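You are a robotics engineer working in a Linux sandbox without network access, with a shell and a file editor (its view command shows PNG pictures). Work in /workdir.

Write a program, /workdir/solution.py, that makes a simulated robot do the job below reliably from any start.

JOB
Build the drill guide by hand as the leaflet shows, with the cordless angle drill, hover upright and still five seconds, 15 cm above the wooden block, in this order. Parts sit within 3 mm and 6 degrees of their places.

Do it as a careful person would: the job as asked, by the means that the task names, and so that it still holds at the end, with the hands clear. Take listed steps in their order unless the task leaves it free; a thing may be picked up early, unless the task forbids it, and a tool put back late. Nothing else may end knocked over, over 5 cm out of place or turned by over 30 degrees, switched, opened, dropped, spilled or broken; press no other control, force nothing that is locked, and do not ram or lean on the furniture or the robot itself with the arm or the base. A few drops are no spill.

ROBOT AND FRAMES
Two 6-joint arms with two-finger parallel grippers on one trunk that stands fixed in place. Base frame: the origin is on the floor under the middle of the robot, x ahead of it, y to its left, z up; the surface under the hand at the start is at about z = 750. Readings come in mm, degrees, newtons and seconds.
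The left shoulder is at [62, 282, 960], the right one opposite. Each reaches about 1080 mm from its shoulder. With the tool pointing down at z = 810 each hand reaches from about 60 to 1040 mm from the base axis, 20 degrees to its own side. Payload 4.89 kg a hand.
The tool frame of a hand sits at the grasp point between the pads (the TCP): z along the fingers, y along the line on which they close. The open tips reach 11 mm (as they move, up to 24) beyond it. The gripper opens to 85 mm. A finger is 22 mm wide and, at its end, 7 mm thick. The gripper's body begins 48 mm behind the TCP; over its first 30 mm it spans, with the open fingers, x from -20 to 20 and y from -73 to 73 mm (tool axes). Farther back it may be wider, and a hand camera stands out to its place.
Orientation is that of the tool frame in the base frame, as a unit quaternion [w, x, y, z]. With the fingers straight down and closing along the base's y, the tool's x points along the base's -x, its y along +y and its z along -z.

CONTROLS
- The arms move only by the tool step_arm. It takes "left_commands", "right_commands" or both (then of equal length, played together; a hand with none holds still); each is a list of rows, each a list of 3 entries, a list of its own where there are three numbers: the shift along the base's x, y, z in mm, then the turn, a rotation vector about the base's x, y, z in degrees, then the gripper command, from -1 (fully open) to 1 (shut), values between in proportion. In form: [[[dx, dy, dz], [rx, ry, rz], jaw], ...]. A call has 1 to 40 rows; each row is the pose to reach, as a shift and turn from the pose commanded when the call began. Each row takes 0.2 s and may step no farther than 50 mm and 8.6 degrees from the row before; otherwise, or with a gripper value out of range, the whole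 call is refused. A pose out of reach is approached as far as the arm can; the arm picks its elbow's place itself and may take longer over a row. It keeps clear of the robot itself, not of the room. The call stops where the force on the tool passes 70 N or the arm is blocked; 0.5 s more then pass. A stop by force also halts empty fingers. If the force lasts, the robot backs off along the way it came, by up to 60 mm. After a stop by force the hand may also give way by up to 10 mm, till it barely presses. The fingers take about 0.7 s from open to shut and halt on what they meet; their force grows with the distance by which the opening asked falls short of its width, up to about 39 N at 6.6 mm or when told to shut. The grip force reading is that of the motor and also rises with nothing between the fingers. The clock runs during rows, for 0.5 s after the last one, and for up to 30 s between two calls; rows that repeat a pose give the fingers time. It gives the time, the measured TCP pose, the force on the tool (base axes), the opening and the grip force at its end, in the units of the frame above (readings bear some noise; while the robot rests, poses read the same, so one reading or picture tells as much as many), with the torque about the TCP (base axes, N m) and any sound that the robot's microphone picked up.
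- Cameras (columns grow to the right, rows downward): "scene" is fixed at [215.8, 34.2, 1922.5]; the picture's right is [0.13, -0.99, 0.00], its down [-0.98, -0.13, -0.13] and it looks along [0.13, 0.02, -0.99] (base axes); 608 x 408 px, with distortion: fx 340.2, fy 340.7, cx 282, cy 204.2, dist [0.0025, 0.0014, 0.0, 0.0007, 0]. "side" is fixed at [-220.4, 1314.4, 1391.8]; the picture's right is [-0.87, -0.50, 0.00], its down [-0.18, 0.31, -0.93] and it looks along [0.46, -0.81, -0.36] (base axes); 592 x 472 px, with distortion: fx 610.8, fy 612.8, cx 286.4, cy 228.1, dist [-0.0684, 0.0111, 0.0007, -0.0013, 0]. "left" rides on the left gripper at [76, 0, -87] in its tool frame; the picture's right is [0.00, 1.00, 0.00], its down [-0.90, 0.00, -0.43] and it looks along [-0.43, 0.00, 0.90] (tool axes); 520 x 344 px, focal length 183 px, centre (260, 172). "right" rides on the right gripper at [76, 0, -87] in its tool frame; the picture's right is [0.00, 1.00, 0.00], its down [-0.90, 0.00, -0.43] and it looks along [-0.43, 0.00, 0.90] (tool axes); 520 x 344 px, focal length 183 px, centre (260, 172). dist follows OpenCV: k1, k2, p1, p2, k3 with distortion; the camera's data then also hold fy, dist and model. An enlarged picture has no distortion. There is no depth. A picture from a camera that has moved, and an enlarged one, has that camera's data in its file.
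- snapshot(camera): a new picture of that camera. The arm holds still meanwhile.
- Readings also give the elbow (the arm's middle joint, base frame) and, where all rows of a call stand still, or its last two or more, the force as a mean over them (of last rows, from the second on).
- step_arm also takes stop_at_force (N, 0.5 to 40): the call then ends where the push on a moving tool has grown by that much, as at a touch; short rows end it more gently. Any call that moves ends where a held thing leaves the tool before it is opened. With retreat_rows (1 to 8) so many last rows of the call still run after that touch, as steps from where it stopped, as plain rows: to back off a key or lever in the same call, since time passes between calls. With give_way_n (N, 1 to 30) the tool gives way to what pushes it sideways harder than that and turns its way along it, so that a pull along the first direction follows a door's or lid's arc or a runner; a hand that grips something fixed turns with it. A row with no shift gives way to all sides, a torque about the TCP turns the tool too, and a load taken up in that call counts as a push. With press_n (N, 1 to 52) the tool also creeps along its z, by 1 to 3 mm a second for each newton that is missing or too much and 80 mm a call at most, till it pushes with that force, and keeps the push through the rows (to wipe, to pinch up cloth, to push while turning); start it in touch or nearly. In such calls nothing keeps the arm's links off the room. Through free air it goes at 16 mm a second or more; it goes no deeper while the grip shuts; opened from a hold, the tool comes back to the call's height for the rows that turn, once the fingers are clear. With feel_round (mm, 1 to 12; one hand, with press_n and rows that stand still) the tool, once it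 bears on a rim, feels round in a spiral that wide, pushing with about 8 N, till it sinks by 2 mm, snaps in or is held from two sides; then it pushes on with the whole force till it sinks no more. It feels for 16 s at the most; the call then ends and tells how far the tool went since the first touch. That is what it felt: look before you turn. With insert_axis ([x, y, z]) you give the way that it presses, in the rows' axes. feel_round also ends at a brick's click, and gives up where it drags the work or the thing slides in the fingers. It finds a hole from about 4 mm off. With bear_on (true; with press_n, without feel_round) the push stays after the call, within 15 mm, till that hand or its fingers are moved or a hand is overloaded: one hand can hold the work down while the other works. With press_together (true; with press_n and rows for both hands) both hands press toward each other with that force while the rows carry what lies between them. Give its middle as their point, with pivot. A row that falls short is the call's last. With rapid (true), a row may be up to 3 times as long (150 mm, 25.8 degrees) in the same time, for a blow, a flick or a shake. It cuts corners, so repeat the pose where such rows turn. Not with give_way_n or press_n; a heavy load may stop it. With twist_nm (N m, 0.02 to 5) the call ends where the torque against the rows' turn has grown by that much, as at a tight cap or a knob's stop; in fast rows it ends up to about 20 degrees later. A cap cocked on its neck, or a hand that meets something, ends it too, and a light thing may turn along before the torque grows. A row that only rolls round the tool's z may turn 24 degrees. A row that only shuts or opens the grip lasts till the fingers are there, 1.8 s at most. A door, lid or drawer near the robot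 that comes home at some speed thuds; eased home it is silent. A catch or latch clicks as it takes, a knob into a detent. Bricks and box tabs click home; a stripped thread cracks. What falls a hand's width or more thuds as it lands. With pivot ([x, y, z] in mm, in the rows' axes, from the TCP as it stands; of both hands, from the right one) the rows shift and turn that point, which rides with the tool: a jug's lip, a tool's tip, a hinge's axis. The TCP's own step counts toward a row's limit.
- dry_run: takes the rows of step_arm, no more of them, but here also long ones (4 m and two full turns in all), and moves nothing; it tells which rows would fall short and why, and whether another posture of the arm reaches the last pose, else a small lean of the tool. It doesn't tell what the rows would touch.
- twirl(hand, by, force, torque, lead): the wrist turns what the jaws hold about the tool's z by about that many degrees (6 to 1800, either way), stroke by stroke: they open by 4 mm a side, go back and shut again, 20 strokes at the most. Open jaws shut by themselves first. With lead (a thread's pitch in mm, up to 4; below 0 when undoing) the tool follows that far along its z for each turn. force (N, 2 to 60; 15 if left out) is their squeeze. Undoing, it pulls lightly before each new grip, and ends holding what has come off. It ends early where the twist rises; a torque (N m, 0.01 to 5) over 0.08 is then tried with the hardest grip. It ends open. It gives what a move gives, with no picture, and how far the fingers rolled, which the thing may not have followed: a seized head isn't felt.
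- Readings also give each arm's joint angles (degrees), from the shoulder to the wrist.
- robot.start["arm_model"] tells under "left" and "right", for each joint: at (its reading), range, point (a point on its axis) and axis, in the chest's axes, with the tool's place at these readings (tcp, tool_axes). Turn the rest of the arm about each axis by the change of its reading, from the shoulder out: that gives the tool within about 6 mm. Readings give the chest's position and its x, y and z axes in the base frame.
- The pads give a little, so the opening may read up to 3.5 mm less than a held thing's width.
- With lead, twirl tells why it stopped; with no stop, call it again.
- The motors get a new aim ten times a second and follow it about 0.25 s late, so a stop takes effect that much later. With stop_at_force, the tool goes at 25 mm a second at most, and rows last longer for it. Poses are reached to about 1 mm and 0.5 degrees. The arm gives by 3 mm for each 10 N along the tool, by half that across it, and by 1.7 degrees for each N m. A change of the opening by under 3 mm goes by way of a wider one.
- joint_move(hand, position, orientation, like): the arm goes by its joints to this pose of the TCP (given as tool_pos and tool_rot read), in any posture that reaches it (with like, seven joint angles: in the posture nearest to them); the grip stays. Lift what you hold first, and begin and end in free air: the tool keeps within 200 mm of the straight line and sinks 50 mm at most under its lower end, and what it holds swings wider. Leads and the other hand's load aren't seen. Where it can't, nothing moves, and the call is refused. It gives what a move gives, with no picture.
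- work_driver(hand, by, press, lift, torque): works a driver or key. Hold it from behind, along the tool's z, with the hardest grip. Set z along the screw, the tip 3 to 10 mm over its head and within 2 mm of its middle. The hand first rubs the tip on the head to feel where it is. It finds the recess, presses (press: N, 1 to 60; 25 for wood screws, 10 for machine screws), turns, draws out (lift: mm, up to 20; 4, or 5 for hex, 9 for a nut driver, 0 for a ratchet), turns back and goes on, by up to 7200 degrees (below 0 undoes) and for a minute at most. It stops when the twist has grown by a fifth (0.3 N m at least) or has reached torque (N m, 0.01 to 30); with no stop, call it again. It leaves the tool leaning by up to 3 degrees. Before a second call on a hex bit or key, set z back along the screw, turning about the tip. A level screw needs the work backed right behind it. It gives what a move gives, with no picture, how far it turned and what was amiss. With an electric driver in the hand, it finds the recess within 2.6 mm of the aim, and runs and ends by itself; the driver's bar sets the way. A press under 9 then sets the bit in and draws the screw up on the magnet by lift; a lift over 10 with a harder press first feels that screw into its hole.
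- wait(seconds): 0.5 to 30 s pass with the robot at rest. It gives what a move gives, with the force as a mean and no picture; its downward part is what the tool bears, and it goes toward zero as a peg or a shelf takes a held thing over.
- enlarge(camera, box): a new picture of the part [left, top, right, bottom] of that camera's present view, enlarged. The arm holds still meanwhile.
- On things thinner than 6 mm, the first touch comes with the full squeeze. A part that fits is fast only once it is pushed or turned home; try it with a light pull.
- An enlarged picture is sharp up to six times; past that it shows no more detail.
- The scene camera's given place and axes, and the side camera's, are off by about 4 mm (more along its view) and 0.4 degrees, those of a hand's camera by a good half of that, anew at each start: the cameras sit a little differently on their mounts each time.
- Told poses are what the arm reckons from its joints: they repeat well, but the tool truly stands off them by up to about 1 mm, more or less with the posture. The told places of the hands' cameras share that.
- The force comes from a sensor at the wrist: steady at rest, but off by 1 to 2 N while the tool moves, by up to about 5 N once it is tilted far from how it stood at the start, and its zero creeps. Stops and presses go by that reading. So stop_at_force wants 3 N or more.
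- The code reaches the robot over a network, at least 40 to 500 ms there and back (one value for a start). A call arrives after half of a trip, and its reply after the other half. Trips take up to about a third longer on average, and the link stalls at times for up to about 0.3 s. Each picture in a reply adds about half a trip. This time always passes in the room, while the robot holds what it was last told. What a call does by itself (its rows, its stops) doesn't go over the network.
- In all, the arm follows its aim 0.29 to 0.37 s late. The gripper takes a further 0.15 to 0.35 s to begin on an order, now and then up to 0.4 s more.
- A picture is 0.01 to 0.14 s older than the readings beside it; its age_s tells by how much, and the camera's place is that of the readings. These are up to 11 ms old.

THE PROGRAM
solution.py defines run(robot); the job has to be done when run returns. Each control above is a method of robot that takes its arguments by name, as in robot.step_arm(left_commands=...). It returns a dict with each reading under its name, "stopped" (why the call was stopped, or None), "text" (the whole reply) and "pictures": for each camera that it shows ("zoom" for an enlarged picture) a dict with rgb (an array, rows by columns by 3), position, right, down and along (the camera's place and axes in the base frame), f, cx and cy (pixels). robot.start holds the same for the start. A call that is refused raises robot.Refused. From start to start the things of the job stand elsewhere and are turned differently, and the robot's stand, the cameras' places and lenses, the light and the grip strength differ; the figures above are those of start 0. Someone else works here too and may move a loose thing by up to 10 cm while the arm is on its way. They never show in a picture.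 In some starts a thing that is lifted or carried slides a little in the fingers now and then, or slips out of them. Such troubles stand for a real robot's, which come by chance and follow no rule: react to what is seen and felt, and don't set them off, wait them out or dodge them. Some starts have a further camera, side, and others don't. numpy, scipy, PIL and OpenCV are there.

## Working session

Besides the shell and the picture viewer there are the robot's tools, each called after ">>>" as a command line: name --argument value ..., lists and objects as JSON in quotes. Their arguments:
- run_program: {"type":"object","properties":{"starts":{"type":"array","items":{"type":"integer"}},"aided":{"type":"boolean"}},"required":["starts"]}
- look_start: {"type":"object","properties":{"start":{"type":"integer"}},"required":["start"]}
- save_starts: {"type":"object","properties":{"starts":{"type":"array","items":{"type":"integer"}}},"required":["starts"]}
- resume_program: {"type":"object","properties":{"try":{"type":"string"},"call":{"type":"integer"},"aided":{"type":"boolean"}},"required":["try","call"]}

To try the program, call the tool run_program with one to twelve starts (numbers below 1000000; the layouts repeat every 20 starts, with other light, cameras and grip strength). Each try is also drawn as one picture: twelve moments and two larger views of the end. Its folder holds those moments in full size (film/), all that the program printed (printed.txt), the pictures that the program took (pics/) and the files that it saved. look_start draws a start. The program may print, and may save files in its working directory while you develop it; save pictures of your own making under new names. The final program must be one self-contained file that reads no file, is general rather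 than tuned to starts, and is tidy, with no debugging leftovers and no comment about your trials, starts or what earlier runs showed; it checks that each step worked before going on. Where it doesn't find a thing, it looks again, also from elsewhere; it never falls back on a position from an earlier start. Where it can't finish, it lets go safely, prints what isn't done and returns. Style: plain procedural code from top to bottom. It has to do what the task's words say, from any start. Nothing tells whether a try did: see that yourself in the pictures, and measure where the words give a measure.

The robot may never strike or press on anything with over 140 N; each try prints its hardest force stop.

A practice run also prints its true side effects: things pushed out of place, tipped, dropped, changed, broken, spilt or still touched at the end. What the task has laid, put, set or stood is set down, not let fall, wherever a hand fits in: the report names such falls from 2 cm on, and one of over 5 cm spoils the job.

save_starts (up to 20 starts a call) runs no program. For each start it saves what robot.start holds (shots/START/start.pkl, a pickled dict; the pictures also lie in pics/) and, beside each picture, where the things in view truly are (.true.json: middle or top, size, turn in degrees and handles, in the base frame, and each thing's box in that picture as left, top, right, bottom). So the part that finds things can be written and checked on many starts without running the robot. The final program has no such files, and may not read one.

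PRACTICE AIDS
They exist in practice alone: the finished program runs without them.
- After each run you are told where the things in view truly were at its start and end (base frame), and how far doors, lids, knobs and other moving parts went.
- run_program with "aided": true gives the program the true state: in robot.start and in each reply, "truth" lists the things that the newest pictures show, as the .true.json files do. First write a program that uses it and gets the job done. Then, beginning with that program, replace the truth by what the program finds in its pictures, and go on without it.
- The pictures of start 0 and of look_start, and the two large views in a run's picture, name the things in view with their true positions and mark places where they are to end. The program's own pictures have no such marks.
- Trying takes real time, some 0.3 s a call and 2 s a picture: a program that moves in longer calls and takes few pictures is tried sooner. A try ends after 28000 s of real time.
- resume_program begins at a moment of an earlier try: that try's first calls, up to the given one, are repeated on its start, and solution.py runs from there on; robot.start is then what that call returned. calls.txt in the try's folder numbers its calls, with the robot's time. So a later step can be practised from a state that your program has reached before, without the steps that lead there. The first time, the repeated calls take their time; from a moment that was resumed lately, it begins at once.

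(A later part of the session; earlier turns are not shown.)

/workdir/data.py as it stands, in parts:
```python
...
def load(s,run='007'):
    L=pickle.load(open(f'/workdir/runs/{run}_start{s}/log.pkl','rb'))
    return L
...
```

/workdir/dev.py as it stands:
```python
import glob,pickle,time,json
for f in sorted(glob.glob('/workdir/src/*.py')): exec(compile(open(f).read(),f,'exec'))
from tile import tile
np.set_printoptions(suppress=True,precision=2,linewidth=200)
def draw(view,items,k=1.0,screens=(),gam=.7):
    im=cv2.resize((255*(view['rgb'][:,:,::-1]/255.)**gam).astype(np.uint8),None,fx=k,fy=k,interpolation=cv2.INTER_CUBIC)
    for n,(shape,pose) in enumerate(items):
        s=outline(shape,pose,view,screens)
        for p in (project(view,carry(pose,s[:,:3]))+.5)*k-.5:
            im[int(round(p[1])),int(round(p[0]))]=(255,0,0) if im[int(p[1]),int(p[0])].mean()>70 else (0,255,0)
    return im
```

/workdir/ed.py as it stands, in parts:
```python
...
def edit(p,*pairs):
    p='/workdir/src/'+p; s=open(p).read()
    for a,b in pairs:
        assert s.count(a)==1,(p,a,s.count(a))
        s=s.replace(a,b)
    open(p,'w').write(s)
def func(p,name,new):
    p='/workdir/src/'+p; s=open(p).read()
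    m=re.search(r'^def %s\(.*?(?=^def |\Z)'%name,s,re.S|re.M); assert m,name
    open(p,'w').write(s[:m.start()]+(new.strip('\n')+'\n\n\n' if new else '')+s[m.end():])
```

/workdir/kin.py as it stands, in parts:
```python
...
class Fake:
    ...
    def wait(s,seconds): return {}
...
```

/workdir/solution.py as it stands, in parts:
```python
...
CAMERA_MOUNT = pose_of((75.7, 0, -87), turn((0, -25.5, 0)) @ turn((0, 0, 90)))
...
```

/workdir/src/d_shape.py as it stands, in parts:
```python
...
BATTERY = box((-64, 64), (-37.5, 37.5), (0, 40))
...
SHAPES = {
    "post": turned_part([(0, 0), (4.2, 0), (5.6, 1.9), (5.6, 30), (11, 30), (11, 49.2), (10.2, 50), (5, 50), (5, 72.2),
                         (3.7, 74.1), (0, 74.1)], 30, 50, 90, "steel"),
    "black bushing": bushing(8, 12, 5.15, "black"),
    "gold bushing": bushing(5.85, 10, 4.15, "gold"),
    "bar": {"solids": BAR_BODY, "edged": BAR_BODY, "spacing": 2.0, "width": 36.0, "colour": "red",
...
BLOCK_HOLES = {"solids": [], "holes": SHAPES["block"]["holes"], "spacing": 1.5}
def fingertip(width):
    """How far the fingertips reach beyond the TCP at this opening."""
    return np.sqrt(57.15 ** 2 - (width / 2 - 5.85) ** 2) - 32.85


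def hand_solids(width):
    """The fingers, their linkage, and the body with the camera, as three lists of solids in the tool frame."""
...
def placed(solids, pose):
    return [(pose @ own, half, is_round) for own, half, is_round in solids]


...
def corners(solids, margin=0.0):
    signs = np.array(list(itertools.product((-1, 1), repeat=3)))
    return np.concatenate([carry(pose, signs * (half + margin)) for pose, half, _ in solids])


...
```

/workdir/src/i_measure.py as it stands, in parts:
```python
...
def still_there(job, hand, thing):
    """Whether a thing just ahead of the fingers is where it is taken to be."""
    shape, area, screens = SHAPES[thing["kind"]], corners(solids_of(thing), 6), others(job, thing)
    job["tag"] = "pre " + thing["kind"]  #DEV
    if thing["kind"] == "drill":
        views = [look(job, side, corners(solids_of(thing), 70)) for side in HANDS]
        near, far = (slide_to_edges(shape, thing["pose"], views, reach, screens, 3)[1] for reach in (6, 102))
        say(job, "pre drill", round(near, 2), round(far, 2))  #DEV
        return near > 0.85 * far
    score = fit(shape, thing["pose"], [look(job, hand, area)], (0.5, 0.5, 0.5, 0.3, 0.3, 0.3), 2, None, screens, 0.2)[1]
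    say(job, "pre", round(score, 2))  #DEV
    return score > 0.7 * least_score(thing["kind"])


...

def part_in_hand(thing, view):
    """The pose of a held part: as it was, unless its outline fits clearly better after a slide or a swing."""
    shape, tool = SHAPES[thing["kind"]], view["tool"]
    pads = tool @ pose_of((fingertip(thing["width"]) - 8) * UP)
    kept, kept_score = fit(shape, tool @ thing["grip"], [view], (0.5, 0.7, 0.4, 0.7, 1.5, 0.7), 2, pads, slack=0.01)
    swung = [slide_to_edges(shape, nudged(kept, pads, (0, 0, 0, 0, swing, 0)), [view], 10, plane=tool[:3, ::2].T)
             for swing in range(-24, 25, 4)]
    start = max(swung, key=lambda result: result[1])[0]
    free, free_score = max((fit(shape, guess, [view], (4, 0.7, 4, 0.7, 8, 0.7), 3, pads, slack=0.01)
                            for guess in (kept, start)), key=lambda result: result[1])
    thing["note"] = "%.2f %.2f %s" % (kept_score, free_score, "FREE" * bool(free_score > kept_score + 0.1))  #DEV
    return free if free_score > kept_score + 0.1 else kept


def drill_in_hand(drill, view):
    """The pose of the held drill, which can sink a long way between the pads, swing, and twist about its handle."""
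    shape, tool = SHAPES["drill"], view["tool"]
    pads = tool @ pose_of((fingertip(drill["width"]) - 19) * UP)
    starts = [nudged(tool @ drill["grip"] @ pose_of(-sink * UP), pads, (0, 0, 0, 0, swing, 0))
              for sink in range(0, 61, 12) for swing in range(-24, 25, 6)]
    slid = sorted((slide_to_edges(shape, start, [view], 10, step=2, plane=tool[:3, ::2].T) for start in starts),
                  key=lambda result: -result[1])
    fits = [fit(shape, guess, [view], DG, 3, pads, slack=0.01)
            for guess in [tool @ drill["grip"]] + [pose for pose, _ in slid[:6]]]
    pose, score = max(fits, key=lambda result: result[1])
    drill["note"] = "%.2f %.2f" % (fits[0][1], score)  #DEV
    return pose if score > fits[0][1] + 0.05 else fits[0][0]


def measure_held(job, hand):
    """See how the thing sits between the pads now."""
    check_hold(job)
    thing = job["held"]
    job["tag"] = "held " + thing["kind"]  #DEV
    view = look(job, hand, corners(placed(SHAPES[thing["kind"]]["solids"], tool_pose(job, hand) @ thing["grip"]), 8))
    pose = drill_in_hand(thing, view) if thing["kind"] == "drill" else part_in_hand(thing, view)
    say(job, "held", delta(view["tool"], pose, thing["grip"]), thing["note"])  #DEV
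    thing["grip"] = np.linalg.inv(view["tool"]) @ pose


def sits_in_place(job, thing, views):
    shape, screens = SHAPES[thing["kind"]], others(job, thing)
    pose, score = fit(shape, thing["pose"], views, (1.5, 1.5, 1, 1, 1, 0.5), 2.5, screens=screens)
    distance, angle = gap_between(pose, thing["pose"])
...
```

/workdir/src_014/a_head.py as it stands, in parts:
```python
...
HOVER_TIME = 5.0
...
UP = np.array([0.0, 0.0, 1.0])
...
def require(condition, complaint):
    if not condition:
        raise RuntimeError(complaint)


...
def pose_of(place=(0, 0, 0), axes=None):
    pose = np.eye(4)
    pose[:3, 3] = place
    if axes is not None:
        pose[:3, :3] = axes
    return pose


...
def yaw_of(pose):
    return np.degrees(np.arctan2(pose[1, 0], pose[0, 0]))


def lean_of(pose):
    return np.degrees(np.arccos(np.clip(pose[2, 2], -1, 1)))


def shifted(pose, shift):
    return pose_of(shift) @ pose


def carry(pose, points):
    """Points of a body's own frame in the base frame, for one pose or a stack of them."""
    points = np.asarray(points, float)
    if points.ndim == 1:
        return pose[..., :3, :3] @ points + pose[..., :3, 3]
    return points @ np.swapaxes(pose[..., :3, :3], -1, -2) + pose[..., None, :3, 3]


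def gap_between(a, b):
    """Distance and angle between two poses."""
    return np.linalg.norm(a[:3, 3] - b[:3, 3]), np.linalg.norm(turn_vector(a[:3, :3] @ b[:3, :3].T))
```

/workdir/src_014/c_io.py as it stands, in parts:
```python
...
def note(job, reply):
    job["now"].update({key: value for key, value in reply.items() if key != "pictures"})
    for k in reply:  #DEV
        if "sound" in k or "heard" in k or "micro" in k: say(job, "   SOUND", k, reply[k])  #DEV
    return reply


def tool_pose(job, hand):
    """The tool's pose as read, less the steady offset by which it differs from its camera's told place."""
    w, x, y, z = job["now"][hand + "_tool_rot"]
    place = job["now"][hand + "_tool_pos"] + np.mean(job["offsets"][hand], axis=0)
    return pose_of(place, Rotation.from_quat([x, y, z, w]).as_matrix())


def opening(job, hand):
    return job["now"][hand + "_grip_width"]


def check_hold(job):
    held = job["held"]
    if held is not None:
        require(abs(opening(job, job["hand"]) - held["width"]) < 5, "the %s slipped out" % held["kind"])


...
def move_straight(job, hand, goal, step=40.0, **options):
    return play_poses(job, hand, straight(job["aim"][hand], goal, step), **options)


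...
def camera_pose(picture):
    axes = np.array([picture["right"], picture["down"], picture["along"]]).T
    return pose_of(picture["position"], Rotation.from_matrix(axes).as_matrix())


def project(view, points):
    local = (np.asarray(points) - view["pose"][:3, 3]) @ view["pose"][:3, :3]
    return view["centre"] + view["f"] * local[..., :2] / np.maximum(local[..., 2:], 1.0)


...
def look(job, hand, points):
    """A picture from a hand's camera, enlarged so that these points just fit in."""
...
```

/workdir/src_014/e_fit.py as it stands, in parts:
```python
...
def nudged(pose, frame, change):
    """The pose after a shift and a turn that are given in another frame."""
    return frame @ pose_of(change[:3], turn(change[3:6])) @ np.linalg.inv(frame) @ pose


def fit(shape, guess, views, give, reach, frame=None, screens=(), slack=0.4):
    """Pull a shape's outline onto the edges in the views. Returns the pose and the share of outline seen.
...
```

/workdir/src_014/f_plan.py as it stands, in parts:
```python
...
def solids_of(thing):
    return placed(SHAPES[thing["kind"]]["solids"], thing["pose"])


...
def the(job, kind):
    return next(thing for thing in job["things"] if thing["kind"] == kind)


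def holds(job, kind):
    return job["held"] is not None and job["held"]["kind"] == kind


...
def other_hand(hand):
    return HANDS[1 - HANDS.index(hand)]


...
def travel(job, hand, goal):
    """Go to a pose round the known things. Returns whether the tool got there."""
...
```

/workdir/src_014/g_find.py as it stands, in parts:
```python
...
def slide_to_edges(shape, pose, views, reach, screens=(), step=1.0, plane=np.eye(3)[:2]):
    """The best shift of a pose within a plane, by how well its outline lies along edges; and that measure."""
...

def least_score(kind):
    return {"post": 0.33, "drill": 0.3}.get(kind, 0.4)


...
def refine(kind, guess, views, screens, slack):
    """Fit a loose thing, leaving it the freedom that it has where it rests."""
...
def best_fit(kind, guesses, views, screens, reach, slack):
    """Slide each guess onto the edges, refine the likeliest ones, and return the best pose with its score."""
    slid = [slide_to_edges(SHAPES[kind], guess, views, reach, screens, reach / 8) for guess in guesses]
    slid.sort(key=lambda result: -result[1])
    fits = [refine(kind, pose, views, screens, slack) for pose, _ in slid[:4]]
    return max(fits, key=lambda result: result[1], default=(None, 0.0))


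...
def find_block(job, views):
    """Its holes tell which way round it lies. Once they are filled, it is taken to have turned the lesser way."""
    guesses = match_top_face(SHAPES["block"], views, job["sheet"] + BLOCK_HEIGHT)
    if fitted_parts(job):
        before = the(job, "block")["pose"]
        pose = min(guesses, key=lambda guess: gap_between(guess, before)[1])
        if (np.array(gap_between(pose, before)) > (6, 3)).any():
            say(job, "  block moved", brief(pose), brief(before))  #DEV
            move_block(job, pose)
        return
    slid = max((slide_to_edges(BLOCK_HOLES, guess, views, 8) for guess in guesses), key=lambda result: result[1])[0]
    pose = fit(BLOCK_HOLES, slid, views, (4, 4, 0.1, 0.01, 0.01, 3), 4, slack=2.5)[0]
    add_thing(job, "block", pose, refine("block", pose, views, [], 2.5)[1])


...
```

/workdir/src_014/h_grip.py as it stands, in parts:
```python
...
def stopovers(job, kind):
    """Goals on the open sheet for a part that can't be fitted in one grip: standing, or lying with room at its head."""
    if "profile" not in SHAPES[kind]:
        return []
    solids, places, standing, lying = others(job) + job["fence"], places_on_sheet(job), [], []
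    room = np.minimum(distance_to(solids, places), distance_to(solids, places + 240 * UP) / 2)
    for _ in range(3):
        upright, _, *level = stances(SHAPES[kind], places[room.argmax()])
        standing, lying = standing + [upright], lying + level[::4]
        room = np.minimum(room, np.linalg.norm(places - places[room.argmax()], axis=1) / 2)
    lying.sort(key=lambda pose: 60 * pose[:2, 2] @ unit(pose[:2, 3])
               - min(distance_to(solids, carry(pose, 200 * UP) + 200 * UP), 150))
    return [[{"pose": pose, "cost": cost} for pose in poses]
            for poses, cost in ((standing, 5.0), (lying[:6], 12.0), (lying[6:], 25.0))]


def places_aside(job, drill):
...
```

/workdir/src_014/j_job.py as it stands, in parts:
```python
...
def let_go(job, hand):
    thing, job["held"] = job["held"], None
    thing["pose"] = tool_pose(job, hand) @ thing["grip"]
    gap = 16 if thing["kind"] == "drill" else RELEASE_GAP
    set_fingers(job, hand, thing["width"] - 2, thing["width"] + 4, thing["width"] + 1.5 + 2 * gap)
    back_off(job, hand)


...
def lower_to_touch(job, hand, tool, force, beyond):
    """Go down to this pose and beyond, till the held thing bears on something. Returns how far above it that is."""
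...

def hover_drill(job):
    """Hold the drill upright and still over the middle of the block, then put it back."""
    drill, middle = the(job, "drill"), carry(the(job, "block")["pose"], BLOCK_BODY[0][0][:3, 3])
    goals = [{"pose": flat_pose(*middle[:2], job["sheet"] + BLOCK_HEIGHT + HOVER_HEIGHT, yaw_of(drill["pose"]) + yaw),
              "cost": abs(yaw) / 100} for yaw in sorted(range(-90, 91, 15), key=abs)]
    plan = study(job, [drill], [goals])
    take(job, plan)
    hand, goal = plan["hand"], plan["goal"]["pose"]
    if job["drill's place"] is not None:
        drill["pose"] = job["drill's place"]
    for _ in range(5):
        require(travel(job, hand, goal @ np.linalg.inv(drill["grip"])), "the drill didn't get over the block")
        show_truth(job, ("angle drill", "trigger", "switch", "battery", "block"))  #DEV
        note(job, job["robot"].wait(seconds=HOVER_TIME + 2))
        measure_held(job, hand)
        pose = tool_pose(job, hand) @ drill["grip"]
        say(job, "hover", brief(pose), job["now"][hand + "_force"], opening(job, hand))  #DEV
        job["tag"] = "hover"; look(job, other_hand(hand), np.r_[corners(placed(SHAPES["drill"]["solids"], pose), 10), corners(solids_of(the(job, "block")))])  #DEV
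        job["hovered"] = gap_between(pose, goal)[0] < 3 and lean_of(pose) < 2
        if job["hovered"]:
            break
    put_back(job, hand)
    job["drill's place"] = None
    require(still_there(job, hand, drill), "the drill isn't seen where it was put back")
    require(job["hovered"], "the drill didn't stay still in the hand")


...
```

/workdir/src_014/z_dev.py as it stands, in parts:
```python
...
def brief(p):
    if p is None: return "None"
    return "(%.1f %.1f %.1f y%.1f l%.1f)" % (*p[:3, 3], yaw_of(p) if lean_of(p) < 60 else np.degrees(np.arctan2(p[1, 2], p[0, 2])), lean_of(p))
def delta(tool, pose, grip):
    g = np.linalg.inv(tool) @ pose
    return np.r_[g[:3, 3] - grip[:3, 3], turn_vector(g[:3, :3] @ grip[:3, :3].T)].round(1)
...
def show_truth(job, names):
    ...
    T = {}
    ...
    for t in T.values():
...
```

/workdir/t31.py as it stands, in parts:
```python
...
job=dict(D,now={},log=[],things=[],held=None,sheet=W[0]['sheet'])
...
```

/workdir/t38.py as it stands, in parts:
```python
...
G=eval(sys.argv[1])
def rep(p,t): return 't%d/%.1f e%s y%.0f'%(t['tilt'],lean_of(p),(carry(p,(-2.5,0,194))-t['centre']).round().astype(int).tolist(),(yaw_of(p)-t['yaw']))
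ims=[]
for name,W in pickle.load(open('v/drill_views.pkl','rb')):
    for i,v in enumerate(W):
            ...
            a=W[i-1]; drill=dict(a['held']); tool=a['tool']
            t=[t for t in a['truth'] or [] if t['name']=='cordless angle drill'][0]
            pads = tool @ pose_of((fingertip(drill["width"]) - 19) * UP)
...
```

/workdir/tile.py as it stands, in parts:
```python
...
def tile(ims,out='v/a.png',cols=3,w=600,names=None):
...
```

View /workdir/v/a.png

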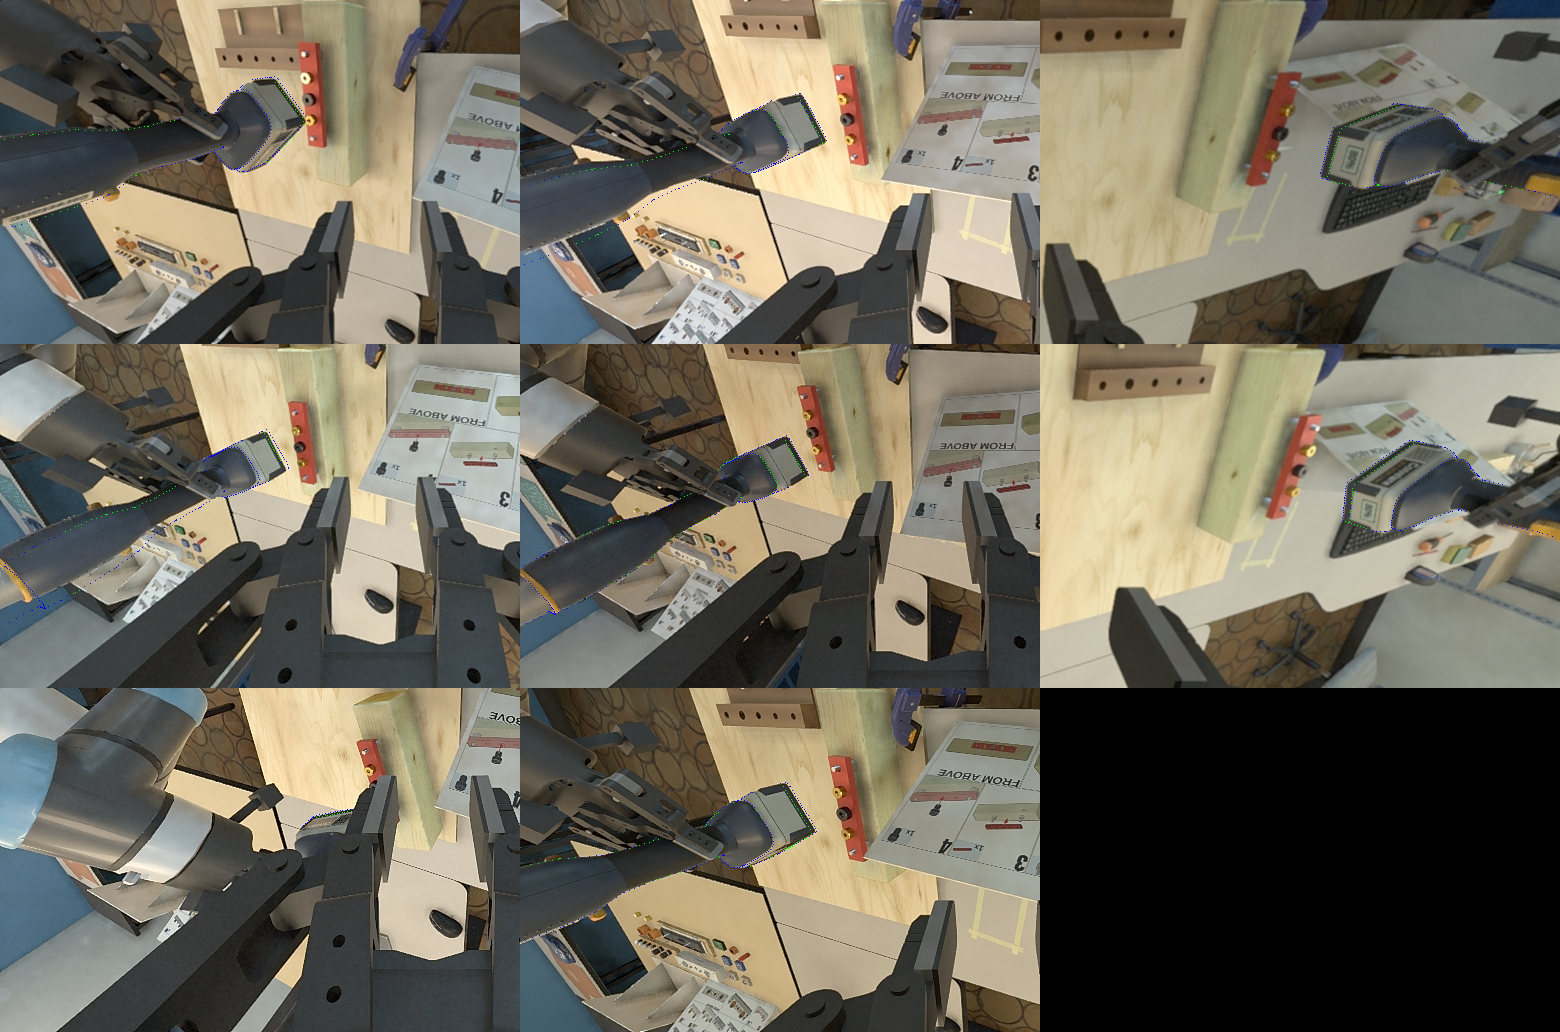

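```bash
cd /workdir && cat ed.py && grep -n "DG\|gripped" src/*.py
```

```text
import re
def edit(p,*pairs):
    p='/workdir/src/'+p; s=open(p).read()
    for a,b in pairs:
        assert s.count(a)==1,(p,a,s.count(a))
        s=s.replace(a,b)
    open(p,'w').write(s)
def func(p,name,new):
    p='/workdir/src/'+p; s=open(p).read()
    m=re.search(r'^def %s\(.*?(?=^def |\Z)'%name,s,re.S|re.M); assert m,name
    open(p,'w').write(s[:m.start()]+(new.strip('\n')+'\n\n\n' if new else '')+s[m.end():])
src/d_shape.py:14:    """A post or bushing. Its origin is at its foot; the thick part, which is gripped, runs from seat to head."""
src/h_grip.py:60:    """A part that is to stand must be gripped from its head's side; one that is to lie may be gripped any way."""
src/h_grip.py:187:    """The loose part or the drill that must go before one of these things can be gripped, or None."""
src/i_measure.py:188:    fits = [fit(shape, guess, [view], DG, 3, pads, slack=0.01)
src/j_job.py:25:    thing.update({"grip": np.linalg.inv(tool_pose(job, hand)) @ thing["pose"], "width": width, "gripped": None,
src/j_job.py:150:    """Push a part that can't be gripped a little way with the fingertips, and see where that leaves it."""
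src/z_dev.py:17:    return t and {k: v for k, v in t.items() if k != "gripped"}
```

```bash
cd /workdir && python3 - <<'E'
from ed import *
func('i_measure.py','drill_in_hand','''
def drill_in_hand(drill, view):
    """The pose of the held drill and its score. It can sink a long way between the pads, swing, and twist."""
    shape, tool = SHAPES["drill"], view["tool"]
    pads = tool @ pose_of((fingertip(drill["width"]) - 19) * UP)

    def settle(guess):
        return fit(shape, guess, [view], (4, 1, 4, 3, 8, 1), 3, pads, slack=0.01)

    starts = [nudged(tool @ drill["first grip"] @ pose_of(-sink * UP), pads, (0, 0, 0, 0, swing, 0))
              for sink in range(0, 61, 12) for swing in range(-24, 25, 6)]
    slid = [slide_to_edges(shape, start, [view], 10, step=2, plane=tool[:3, ::2].T) for start in starts]
    kept, kept_score = settle(tool @ drill["grip"])
    free, free_score = settle(ranked(settle(pose) for pose, _ in ranked(slid)[:6])[0][0])
    drill["note"] = "%.2f %.2f" % (kept_score, free_score)  #DEV
    return (free, free_score) if free_score > kept_score + 0.05 else (kept, kept_score)
''')
edit('g_find.py',('''def least_score(kind):''','''def ranked(results):
    """Pairs of a pose and its score, the best first."""
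    return sorted(results, key=lambda result: -result[1])


def least_score(kind):'''),
('''    slid.sort(key=lambda result: -result[1])
    fits = [refine(kind, pose, views, screens, slack) for pose, _ in slid[:4]]
    return max(fits, key=lambda result: result[1], default=(None, 0.0))
''','''    fits = ranked(refine(kind, pose, views, screens, slack) for pose, _ in ranked(slid)[:4])
    return fits[0] if fits else (None, 0.0)
'''),
('''max((slide_to_edges(BLOCK_HOLES, guess, views, 8) for guess in guesses), key=lambda result: result[1])[0]''','''ranked(slide_to_edges(BLOCK_HOLES, guess, views, 8) for guess in guesses)[0][0]'''))
func('i_measure.py','part_in_hand','''
def part_in_hand(thing, view):
    """The pose of a held part and its score: as it was, unless it fits clearly better after a slide or a swing."""
    shape, tool = SHAPES[thing["kind"]], view["tool"]
    pads = tool @ pose_of((fingertip(thing["width"]) - 8) * UP)
    kept, kept_score = fit(shape, tool @ thing["grip"], [view], (0.5, 0.7, 0.4, 0.7, 1.5, 0.7), 2, pads, slack=0.01)
    swung = ranked(slide_to_edges(shape, nudged(kept, pads, (0, 0, 0, 0, swing, 0)), [view], 10, plane=tool[:3, ::2].T)
                   for swing in range(-24, 25, 4))
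    free, free_score = ranked(fit(shape, guess, [view], (4, 0.7, 4, 0.7, 8, 0.7), 3, pads, slack=0.01)
                              for guess in (kept, swung[0][0]))[0]
    thing["note"] = "%.2f %.2f %s" % (kept_score, free_score, "FREE" * bool(free_score > kept_score + 0.1))  #DEV
    return (free, free_score) if free_score > kept_score + 0.1 else (kept, kept_score)
''')
edit('i_measure.py',('''    """See how the thing sits between the pads now."""''','''    """See how the thing sits between the pads now. Returns whether it showed clearly."""'''),
('''    pose = drill_in_hand(thing, view) if thing["kind"] == "drill" else part_in_hand(thing, view)''','''    pose, score = drill_in_hand(thing, view) if thing["kind"] == "drill" else part_in_hand(thing, view)'''),
('''    thing["grip"] = np.linalg.inv(view["tool"]) @ pose
''','''    thing["grip"] = np.linalg.inv(view["tool"]) @ pose
    return score > least_score(thing["kind"])
'''))
edit('j_job.py',('''    thing.update({"grip": np.linalg.inv(tool_pose(job, hand)) @ thing["pose"], "width": width, "gripped": None,
                  "measured by": None})
''','''    grip = np.linalg.inv(tool_pose(job, hand)) @ thing["pose"]
    thing.update({"grip": grip, "first grip": grip, "width": width, "measured by": None})
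'''))
E
cat > t37.py <<'E'
from dev import *
import dev,sys
def rep(p,t): return 't%d/%.1f e%s y%.0f'%(t['tilt'],lean_of(p),(carry(p,(-2.5,0,194))-t['centre']).round().astype(int).tolist(),(yaw_of(p)-t['yaw']))
for name,W in pickle.load(open('v/drill_views.pkl','rb')):
    out=[]; t0=time.time()
    for i,v in enumerate(W):
        if v['tag']=='held drill' and len(sys.argv)>1:
            if W[i-1]['tag']=='pre drill': drill=dict(v['held']); drill['first grip']=drill['grip']
            p,s=drill_in_hand(drill,v); drill['grip']=np.linalg.inv(v['tool'])@p
            t=[t for t in v['truth'] or [] if t['name']=='cordless angle drill']
            out.append('%.2f '%s+rep(p,t[0]))
            for k in [k for k in v if k=='edges' or isinstance(k,tuple)]: del v[k]
    if out: print(name[4:],'|'.join(out).replace(', ',',').replace('0.','.'),'%.1fs'%((time.time()-t0)/max(len(out),1)))
g=[v for v in W if v['tag']=='held drill'][0]['held']; ims=[]
for run,ns,t in (('114',(234,236,239,242),dict(centre=[510,163,1194],yaw=-75,tilt=9)),('116',(292,294,297,300),dict(centre=[521,172,1164],yaw=-51,tilt=14))):
    drill=dict(g); drill['first grip']=drill['grip']
    for n in ns:
        f=f'runs/014_start{run}/pics/{n}_zoom'; pic=json.load(open(f+'.json')); told=camera_pose(pic); tool=told@np.linalg.inv(CAMERA_MOUNT); a,b,_=hand_solids(50)
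        v=dict(rgb=cv2.imread(f+'.png')[:,:,::-1],f=pic['f'],centre=np.array([pic['cx'],pic['cy']])-.5,pose=told,tool=tool,screens=placed(a+b,tool))
        p,s=drill_in_hand(drill,v); drill['grip']=np.linalg.inv(tool)@p; G=np.linalg.inv(drill['grip']); print(run,n,drill['note'],rep(p,t),'tip in drill',carry(G,fingertip(50)*UP),'dip %.0f'%np.degrees(np.arcsin(-G[2,2]))); ims.append(draw(v,[(SHAPES['drill'],p)]))
tile(ims,cols=4,w=520)
E
python3 t37.py all
```

```text
start13 .56 t0/.5 e[0,1,0] y-1|.55 t0/.9 e[-3,-1,0] y0|.49 t2/2.9 e[-3,-2,0] y-0|.53 t5/5.4 e[-4,-2,0] y0 0.4s
start43 .57 t0/.6 e[-3,-2,0] y-0|.51 t1/.9 e[-3,-2,0] y0|.43 t0/.9 e[-3,-1,0] y1|.49 t2/2.3 e[-3,-2,0] y-0 0.4s
start47 .54 t0/.7 e[0,1,-1] y-0|.45 t0/1.0 e[-1,1,0] y-1|.49 t0/.7 e[0,2,-1] y-2|.44 t2/1.6 e[0,1,0] y-2 0.4s
start48 .62 t0/.8 e[-4,-2,0] y1|.55 t0/1.0 e[-4,-2,0] y1|.49 t2/2.7 e[-3,-2,0] y1|.49 t2/2.7 e[-3,-2,1] y1 0.4s
start49 .61 t0/.8 e[-3,-3,0] y1|.54 t0/.8 e[-2,-3,0] y1|.54 t2/2.9 e[-3,-3,-1] y0|.53 t2/2.7 e[-2,-3,-1] y0 0.4s
start52 .61 t0/.4 e[-3,-2,-2] y0|.50 t0/.5 e[-3,-2,-1] y-0|.56 t2/2.5 e[-3,-2,-1] y1|.53 t2/2.7 e[-4,-1,-1] y-0 0.4s
start54 .55 t0/.4 e[0,2,-1] y-2|.47 t0/.3 e[-2,1,-1] y-2|.53 t0/1.0 e[-6,-1,0] y0|.55 t2/3.0 e[-4,-1,-1] y-1 0.3s
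start55 .59 t0/.4 e[-3,0,-1] y-2|.55 t0/.6 e[-3,0,-1] y-2|.58 t0/.3 e[0,1,0] y-2 0.3s
start56 .59 t0/.8 e[1,0,0] y0|.49 t0/.7 e[1,1,0] y-0|.57 t0/.9 e[1,0,1] y0|.54 t0/.5 e[-1,0,-1] y-1 0.3s
start57 .59 t0/.7 e[-3,-1,0] y0|.53 t0/.8 e[-4,-2,0] y0|.48 t2/2.5 e[-4,-1,0] y-0|.50 t2/2.7 e[-3,-1,0] y-0 0.3s
start58 .57 t0/.6 e[-4,-2,0] y-0|.55 t0/.9 e[-5,-3,0] y0|.52 t2/2.8 e[-3,-1,0] y-0|.49 t2/2.9 e[-4,-3,0] y0 0.3s
start59 .54 t0/.2 e[-1,0,0] y-2|.52 t0/.5 e[-2,0,-1] y-1|.47 t2/2.9 e[-3,-2,0] y-1|.47 t3/3.0 e[-3,-1,-1] y-0 0.3s
start54 .58 t0/.6 e[-3,0,-1] y-0|.47 t0/.6 e[-3,0,-1] y-0|.55 t0/1.1 e[-5,0,0] y0|.51 t0/.4 e[-3,0,0] y-0 0.3s
start55 .54 t0/.7 e[1,1,0] y-1|.47 t0/.7 e[-1,0,0] y-2|.46 t0/.7 e[-1,0,-1] y-2|.48 t0/.4 e[-2,-1,0] y-0 0.3s
start57 .52 t0/.4 e[-3,-1,0] y0|.44 t0/1.0 e[-4,-2,1] y-0|.49 t0/1.0 e[-4,-1,1] y-1|.48 t0/.5 e[-3,-2,1] y-0 0.3s
start60 .50 t0/.5 e[0,2,-1] y-0|.42 t0/.1 e[-1,1,-1] y-1|.44 t1/.1 e[-2,0,0] y-3|.55 t0/.2 e[-1,1,0] y-2 0.3s
start61 .58 t0/.8 e[-3,-3,-1] y0|.54 t0/1.1 e[-4,-4,0] y0|.47 t0/1.1 e[-4,-3,0] y-0|.53 t1/1.1 e[-3,-4,-1] y-0 0.3s
start64 .59 t0/.4 e[-3,-2,0] y-0|.56 t0/.8 e[-3,-2,0] y-0|.56 t0/1.1 e[-5,1,0] y-0|.60 t0/.6 e[1,1,0] y-1|.53 t0/.4 e[2,1,1] y-0|.51 t1/.7 e[0,2,0] y-3|.53 t1/.8 e[1,2,1] y-2|.55 t1/.8 e[-1,1,0] y-2 0.3s
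start66 .55 t0/.3 e[-2,-1,1] y-1|.55 t0/.6 e[-3,-2,1] y-0|.49 t0/.8 e[-3,-2,1] y-1|.58 t1/.7 e[-3,-1,1] y-1 0.3s
start68 .59 t0/.8 e[-3,-3,1] y0|.54 t0/1.3 e[-4,-3,2] y-0|.53 t0/1.0 e[-3,-2,1] y-0|.55 t0/1.1 e[-4,-3,1] y-0 0.3s
start70 .61 t0/.3 e[1,0,-1] y-0|.56 t0/.6 e[1,1,-1] y0|.53 t0/.2 e[0,0,-1] y1|.55 t0/.3 e[0,0,-1] y-1 0.3s
start71 .60 t0/.8 e[-4,-3,0] y-0|.50 t0/1.0 e[-4,-2,0] y-0|.51 t0/.8 e[-4,-2,-1] y0|.51 t0/.6 e[-3,-2,0] y-0 0.3s
start73 .61 t0/.6 e[-3,-2,0] y0|.50 t0/.7 e[-3,-2,0] y0|.53 t0/.6 e[-2,-2,1] y-0|.50 t2/2.1 e[-3,-1,0] y0 0.3s
114 234 0.63 0.63 t9/0.3 e[165, -200, -238] y10 tip in drill [-20.25  19.11 113.59] dip 30
114 236 0.15 0.64 t9/9.4 e[174, -193, -219] y11 tip in drill [-19.06  18.37 140.53] dip 20
114 239 0.67 0.57 t9/10.3 e[1, 3, 0] y-3 tip in drill [-18.64  17.77 140.84] dip 20
114 242 0.68 0.65 t9/10.3 e[175, -193, -195] y14 tip in drill [-18.2   17.95 140.76] dip 20
116 292 0.41 0.56 t14/0.9 e[153, -210, -209] y-14 tip in drill [-19.39  21.66 113.99] dip 31
116 294 0.09 0.44 t14/2.0 e[147, -213, -189] y-16 tip in drill [-22.1   30.06 140.33] dip 28
116 297 0.44 0.50 t14/13.2 e[-6, -1, 2] y-9 tip in drill [-20.08  17.7  145.71] dip 17
116 300 0.57 0.46 t14/14.3 e[172, -200, -193] y-14 tip in drill [-19.11  13.74 145.94] dip 16
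```

```bash
cd /workdir && grep -n "^ *2\(8[89]\|9[0-9]\)\b" runs/014_start116/calls.txt | cut -c1-200; grep -h -A3 "take drill" runs/013_*/log.txt | grep width | cut -c1-100; grep -h " hover " runs/013_*/log.txt | cut -c1-120 | head -4
```

```text
  634 #102    width 50.8 29.4 [-2.5, -2.6, 1.6]
  482 #89    width 50.9 40.4 [-3.6, 3.0, -0.5]
  504 #97    width 50.9 42.3 [-5.6, 1.3, 3.9]
  749 #121    width 50.7 37.7 [-0.2, 3.3, 3.4]
  427 #87    width 50.8 20.4 [-1.9, 0.8, -0.9]
  535 #96    width 50.9 28.3 [-0.6, 2.5, -0.1]
  644 #113    width 50.9 28.6 [1.2, 2.9, -1.1]
  610 #110    width 50.7 34.0 [-5.4, -0.1, -0.3]
  644 #100    width 51.2 24.6 [1.0, 0.0, 0.0]
  472 #87    width 50.9 42.2 [-1.5, -3.4, 0.4]
  575 #103    width 50.7 27.9 [-1.6, 3.1, 3.1]
  536 #105    width 50.8 32.9 [0.5, -0.3, -1.4]
  657 #105 hover (507.5 159.7 1000.9 y-78.9 l0.2) [-2.8, -2.9, -14.2] 50.8
  502 #92 hover (585.4 109.1 999.6 y-65.1 l0.2) [-1.3, 0.4, -16.2] 50.9
  522 #100 hover (559.2 260.1 1000.9 y-65.5 l0.2) [-3.5, -2.1, -12.6] 50.9
  771 #124 hover (555.3 207.9 995.3 y-63.2 l0.1) [0.0, 3.5, -13.0] 50.4
```

View /workdir/v/a.png

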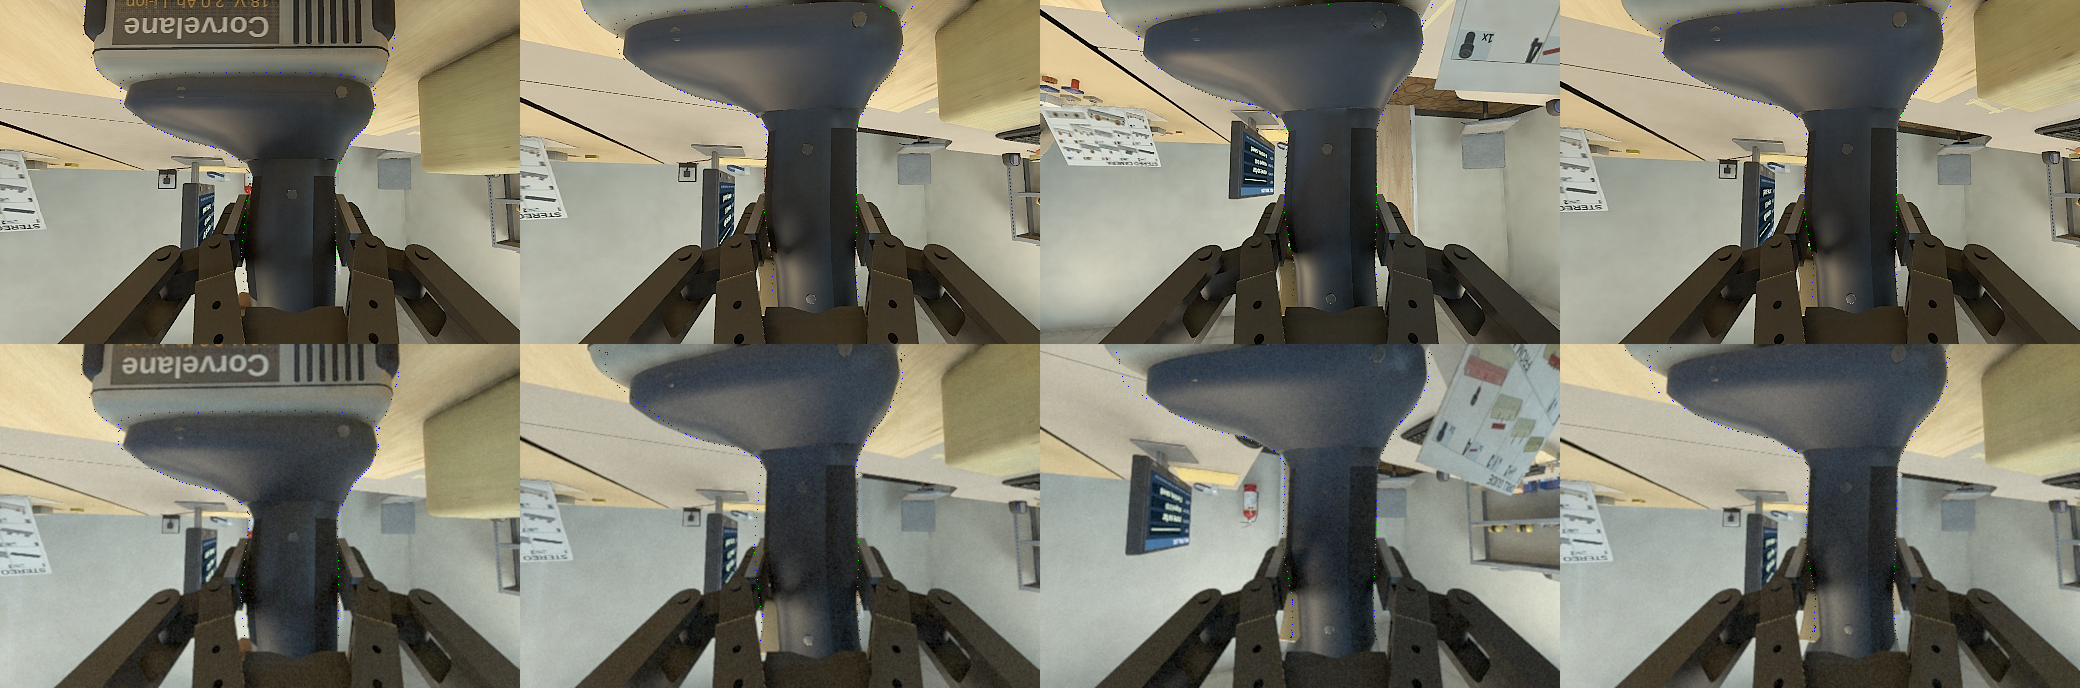

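```bash
cd /workdir && cat runs/015_start114/printed.txt runs/016_start116/printed.txt | cut -c1-250 | head -20; python3 - <<'E'
from ed import *
func('i_measure.py','measure_held','''
def measure_held(job, hand):
    """See how the thing sits between the pads now. Returns whether it showed clearly."""
    check_hold(job)
    thing = job["held"]
    solids, margin = ([BATTERY], 60) if holds(job, "drill") else (SHAPES[thing["kind"]]["solids"], 8)
    job["tag"] = "held " + thing["kind"]  #DEV
    view = look(job, hand, corners(placed(solids, tool_pose(job, hand) @ thing["grip"]), margin))
    pose, score = drill_in_hand(thing, view) if holds(job, "drill") else part_in_hand(thing, view)
    say(job, "held", delta(view["tool"], pose, thing["grip"]), thing["note"])  #DEV
    thing["grip"] = np.linalg.inv(view["tool"]) @ pose
    if holds(job, "drill"): job["tag"] = "hover"; look(job, other_hand(hand), corners(placed(SHAPES["drill"]["solids"], pose), 30))  #DEV
    return score > least_score(thing["kind"])
''')
edit('j_job.py',('''    for _ in range(5):
        require(travel(job, hand, goal @ np.linalg.inv(drill["grip"])), "the drill didn't get over the block")
        show_truth(job, ("angle drill", "trigger", "switch", "battery", "block"))  #DEV
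        note(job, job["robot"].wait(seconds=HOVER_TIME + 2))
        measure_held(job, hand)
        pose = tool_pose(job, hand) @ drill["grip"]
        say(job, "hover", brief(pose), job["now"][hand + "_force"], opening(job, hand))  #DEV
        job["tag"] = "hover"; look(job, other_hand(hand), np.r_[corners(placed(SHAPES["drill"]["solids"], pose), 10), corners(solids_of(the(job, "block")))])  #DEV
        job["hovered"] = gap_between(pose, goal)[0] < 3 and lean_of(pose) < 2
        if job["hovered"]:
            break
''','''    for _ in range(7):
        require(travel(job, hand, goal @ np.linalg.inv(drill["grip"])), "the drill didn't get over the block")
        if hangs_at(job, hand, goal, 1):
            note(job, job["robot"].wait(seconds=HOVER_TIME + 2))
            if hangs_at(job, hand, goal, 1.3):
                job["hovered"] = True
                break
'''),
('''def hover_drill(job):''','''def hangs_at(job, hand, goal, leeway):
    """Whether the held drill is seen upright at the goal."""
    seen = measure_held(job, hand)
    pose = tool_pose(job, hand) @ job["held"]["grip"]
    say(job, "hover", leeway, brief(pose), job["now"][hand + "_force"], opening(job, hand))  #DEV
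    misses = np.array([abs(pose[2, 3] - goal[2, 3]), gap_between(pose, goal)[0], lean_of(pose)])
    return seen and (misses < leeway * np.array([2.5, 10, 2.5])).all()


def hover_drill(job):'''),
('''    measure_held(job, hand)
    tool = goal @ np.linalg.inv(thing["grip"])
    if not move_straight(job, hand, shifted(tool, 12 * UP), 6, stop_at_force=7):
        lower_to_touch(job, hand, tool, 12 if thing["kind"] == "drill" else 4, 12)
    let_go(job, hand)
''','''    for _ in range(3):
        measure_held(job, hand)
        before, tool = tool, goal @ np.linalg.inv(thing["grip"])
        if gap_between(tool, before)[1] < 4:
            break
        move_straight(job, hand, shifted(tool, 35 * UP), 8, stop_at_force=7)
    if not move_straight(job, hand, shifted(tool, 12 * UP), 6, stop_at_force=7):
        lower_to_touch(job, hand, tool, 12 if thing["kind"] == "drill" else 4, 12)
    let_go(job, hand)
'''))
E
cat > t39.py <<'E'
from dev import *
name,W=pickle.load(open('v/drill_views.pkl','rb'))[-1]
g=[v for v in W if v['tag']=='held drill'][0]['held']['grip']
lens=dict(pose=CAMERA_MOUNT,f=183,centre=np.array([260,172.]))
for m in (30,40,60): print(m,project(lens,corners(placed([BATTERY],g),m)).round().tolist())
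print(project(lens,carry(g,[(-22,0,z) for z in (0,60,94,123,160,195)])))
E
python3 t39.py
```

```text
{'left_tool_pos': [498.7, 179.5, 1149.4], 'left_tool_rot': [0.498, -0.069, 0.864, 0.037], 'left_force': [1.4, -1.4, -16.4], 'left_torque': [0.29, -0.01, 0.2], 'left_grip_width': 49.9, 'left_gripper_force': 27.0, 'right_tool_pos': [420.8, -499.7, 1241
{'centre': [510.0, 163.0, 1194.0], 'yaw': -75.0, 'tilt': 9, 'foot_top_z': [1053.0, 1336.0]}
{'centre': [510.0, 163.0, 1194.0], 'yaw': -75.0, 'tilt': 9, 'foot_top_z': [1053.0, 1336.0]}
{'left_tool_pos': [420.6, 499.7, 1243.1], 'left_tool_rot': [0.0, -0.001, 0.982, -0.189], 'left_force': [0.2, -0.9, 0.3], 'left_torque': [0.16, -0.03, -0.03], 'left_grip_width': 85.1, 'left_gripper_force': 0.0, 'right_tool_pos': [496.1, 180.0, 1124.8]
{'centre': [521.0, 173.0, 1165.0], 'yaw': -51.0, 'tilt': 14, 'foot_top_z': [1022.0, 1308.0]}
{'centre': [521.0, 172.0, 1164.0], 'yaw': -51.0, 'tilt': 14, 'foot_top_z': [1021.0, 1307.0]}
30 [[488.0, -233.0], [523.0, 69.0], [329.0, 60.0], [331.0, 154.0], [-107.0, -232.0], [-163.0, 70.0], [150.0, 60.0], [145.0, 155.0]]
40 [[569.0, -351.0], [642.0, 84.0], [334.0, 58.0], [337.0, 165.0], [-214.0, -348.0], [-324.0, 85.0], [147.0, 58.0], [141.0, 165.0]]
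60 [[880.0, -802.0], [1309.0, 168.0], [343.0, 54.0], [348.0, 185.0], [-622.0, -793.0], [-1222.0, 168.0], [141.0, 54.0], [134.0, 185.0]]
[[259.94  33.91]
 [259.94 121.17]
 [259.94 173.71]
 [259.95 220.43]
 [259.95 282.78]
 [259.95 344.77]]
```

```bash
cd /workdir && python3 - <<'E'
from ed import *
edit('j_job.py',('''        if hangs_at(job, hand, goal, 1):
            note(job, job["robot"].wait(seconds=HOVER_TIME + 2))
            if hangs_at(job, hand, goal, 1.3):
                job["hovered"] = True
                break
''','''        measure_held(job, hand)
        if hangs_at(job, hand, goal, 1):
            note(job, job["robot"].wait(seconds=HOVER_TIME + 2))
            if measure_held(job, hand) and hangs_at(job, hand, goal, 1.3):
                job["hovered"] = True
                break
'''),('''    """Whether the held drill is seen upright at the goal."""
    seen = measure_held(job, hand)
''','''    """Whether the held drill is at the goal's height, near its place, and upright."""
'''),('return seen and (misses','return (misses'))
edit('z_dev.py',('''t and {k: v for k, v in t.items() if k != "gripped"}''','t and dict(t)'))
E
./build.sh; cat t31.py; python3 t31.py 013_start61 | tail -20
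```

```text
1905 solution.py
from dev import *
import sys, tracemalloc
D=pickle.load(open(f'runs/{sys.argv[1]}/log.pkl','rb')); L=D['log']
def peak(name,f,*a):
    tracemalloc.start(); t=time.time(); r=f(*a); p=tracemalloc.get_traced_memory()[1]; tracemalloc.stop(); print(name,'%.0f MB %.1f s'%(p/1e6,time.time()-t)); return r
W=[v for v in L if v['tag']=='wide'][4:8]
job=dict(D,now={},log=[],things=[],held=None,sheet=W[0]['sheet'])
peak('large',find_large_things,job,W)
peak('spots',coloured_spots,job,W,'steel',(11,40),22,others(job))
print([v['rgb'].shape for v in W], sum(x.nbytes for x in W[0].values() if hasattr(x,'nbytes'))/1e6)
V=[v for v in L if v['tag']=='pre drill'][:2]; d=the(V[0],'drill')
peak('pre',slide_to_edges,SHAPES['drill'],d['pose'],V,102,[],3)
large 65 MB 9.4 s
spots 33 MB 0.4 s
[(344, 520, 3), (344, 520, 3), (344, 520, 3), (344, 520, 3)] 8.407768
pre 72 MB 0.1 s
```

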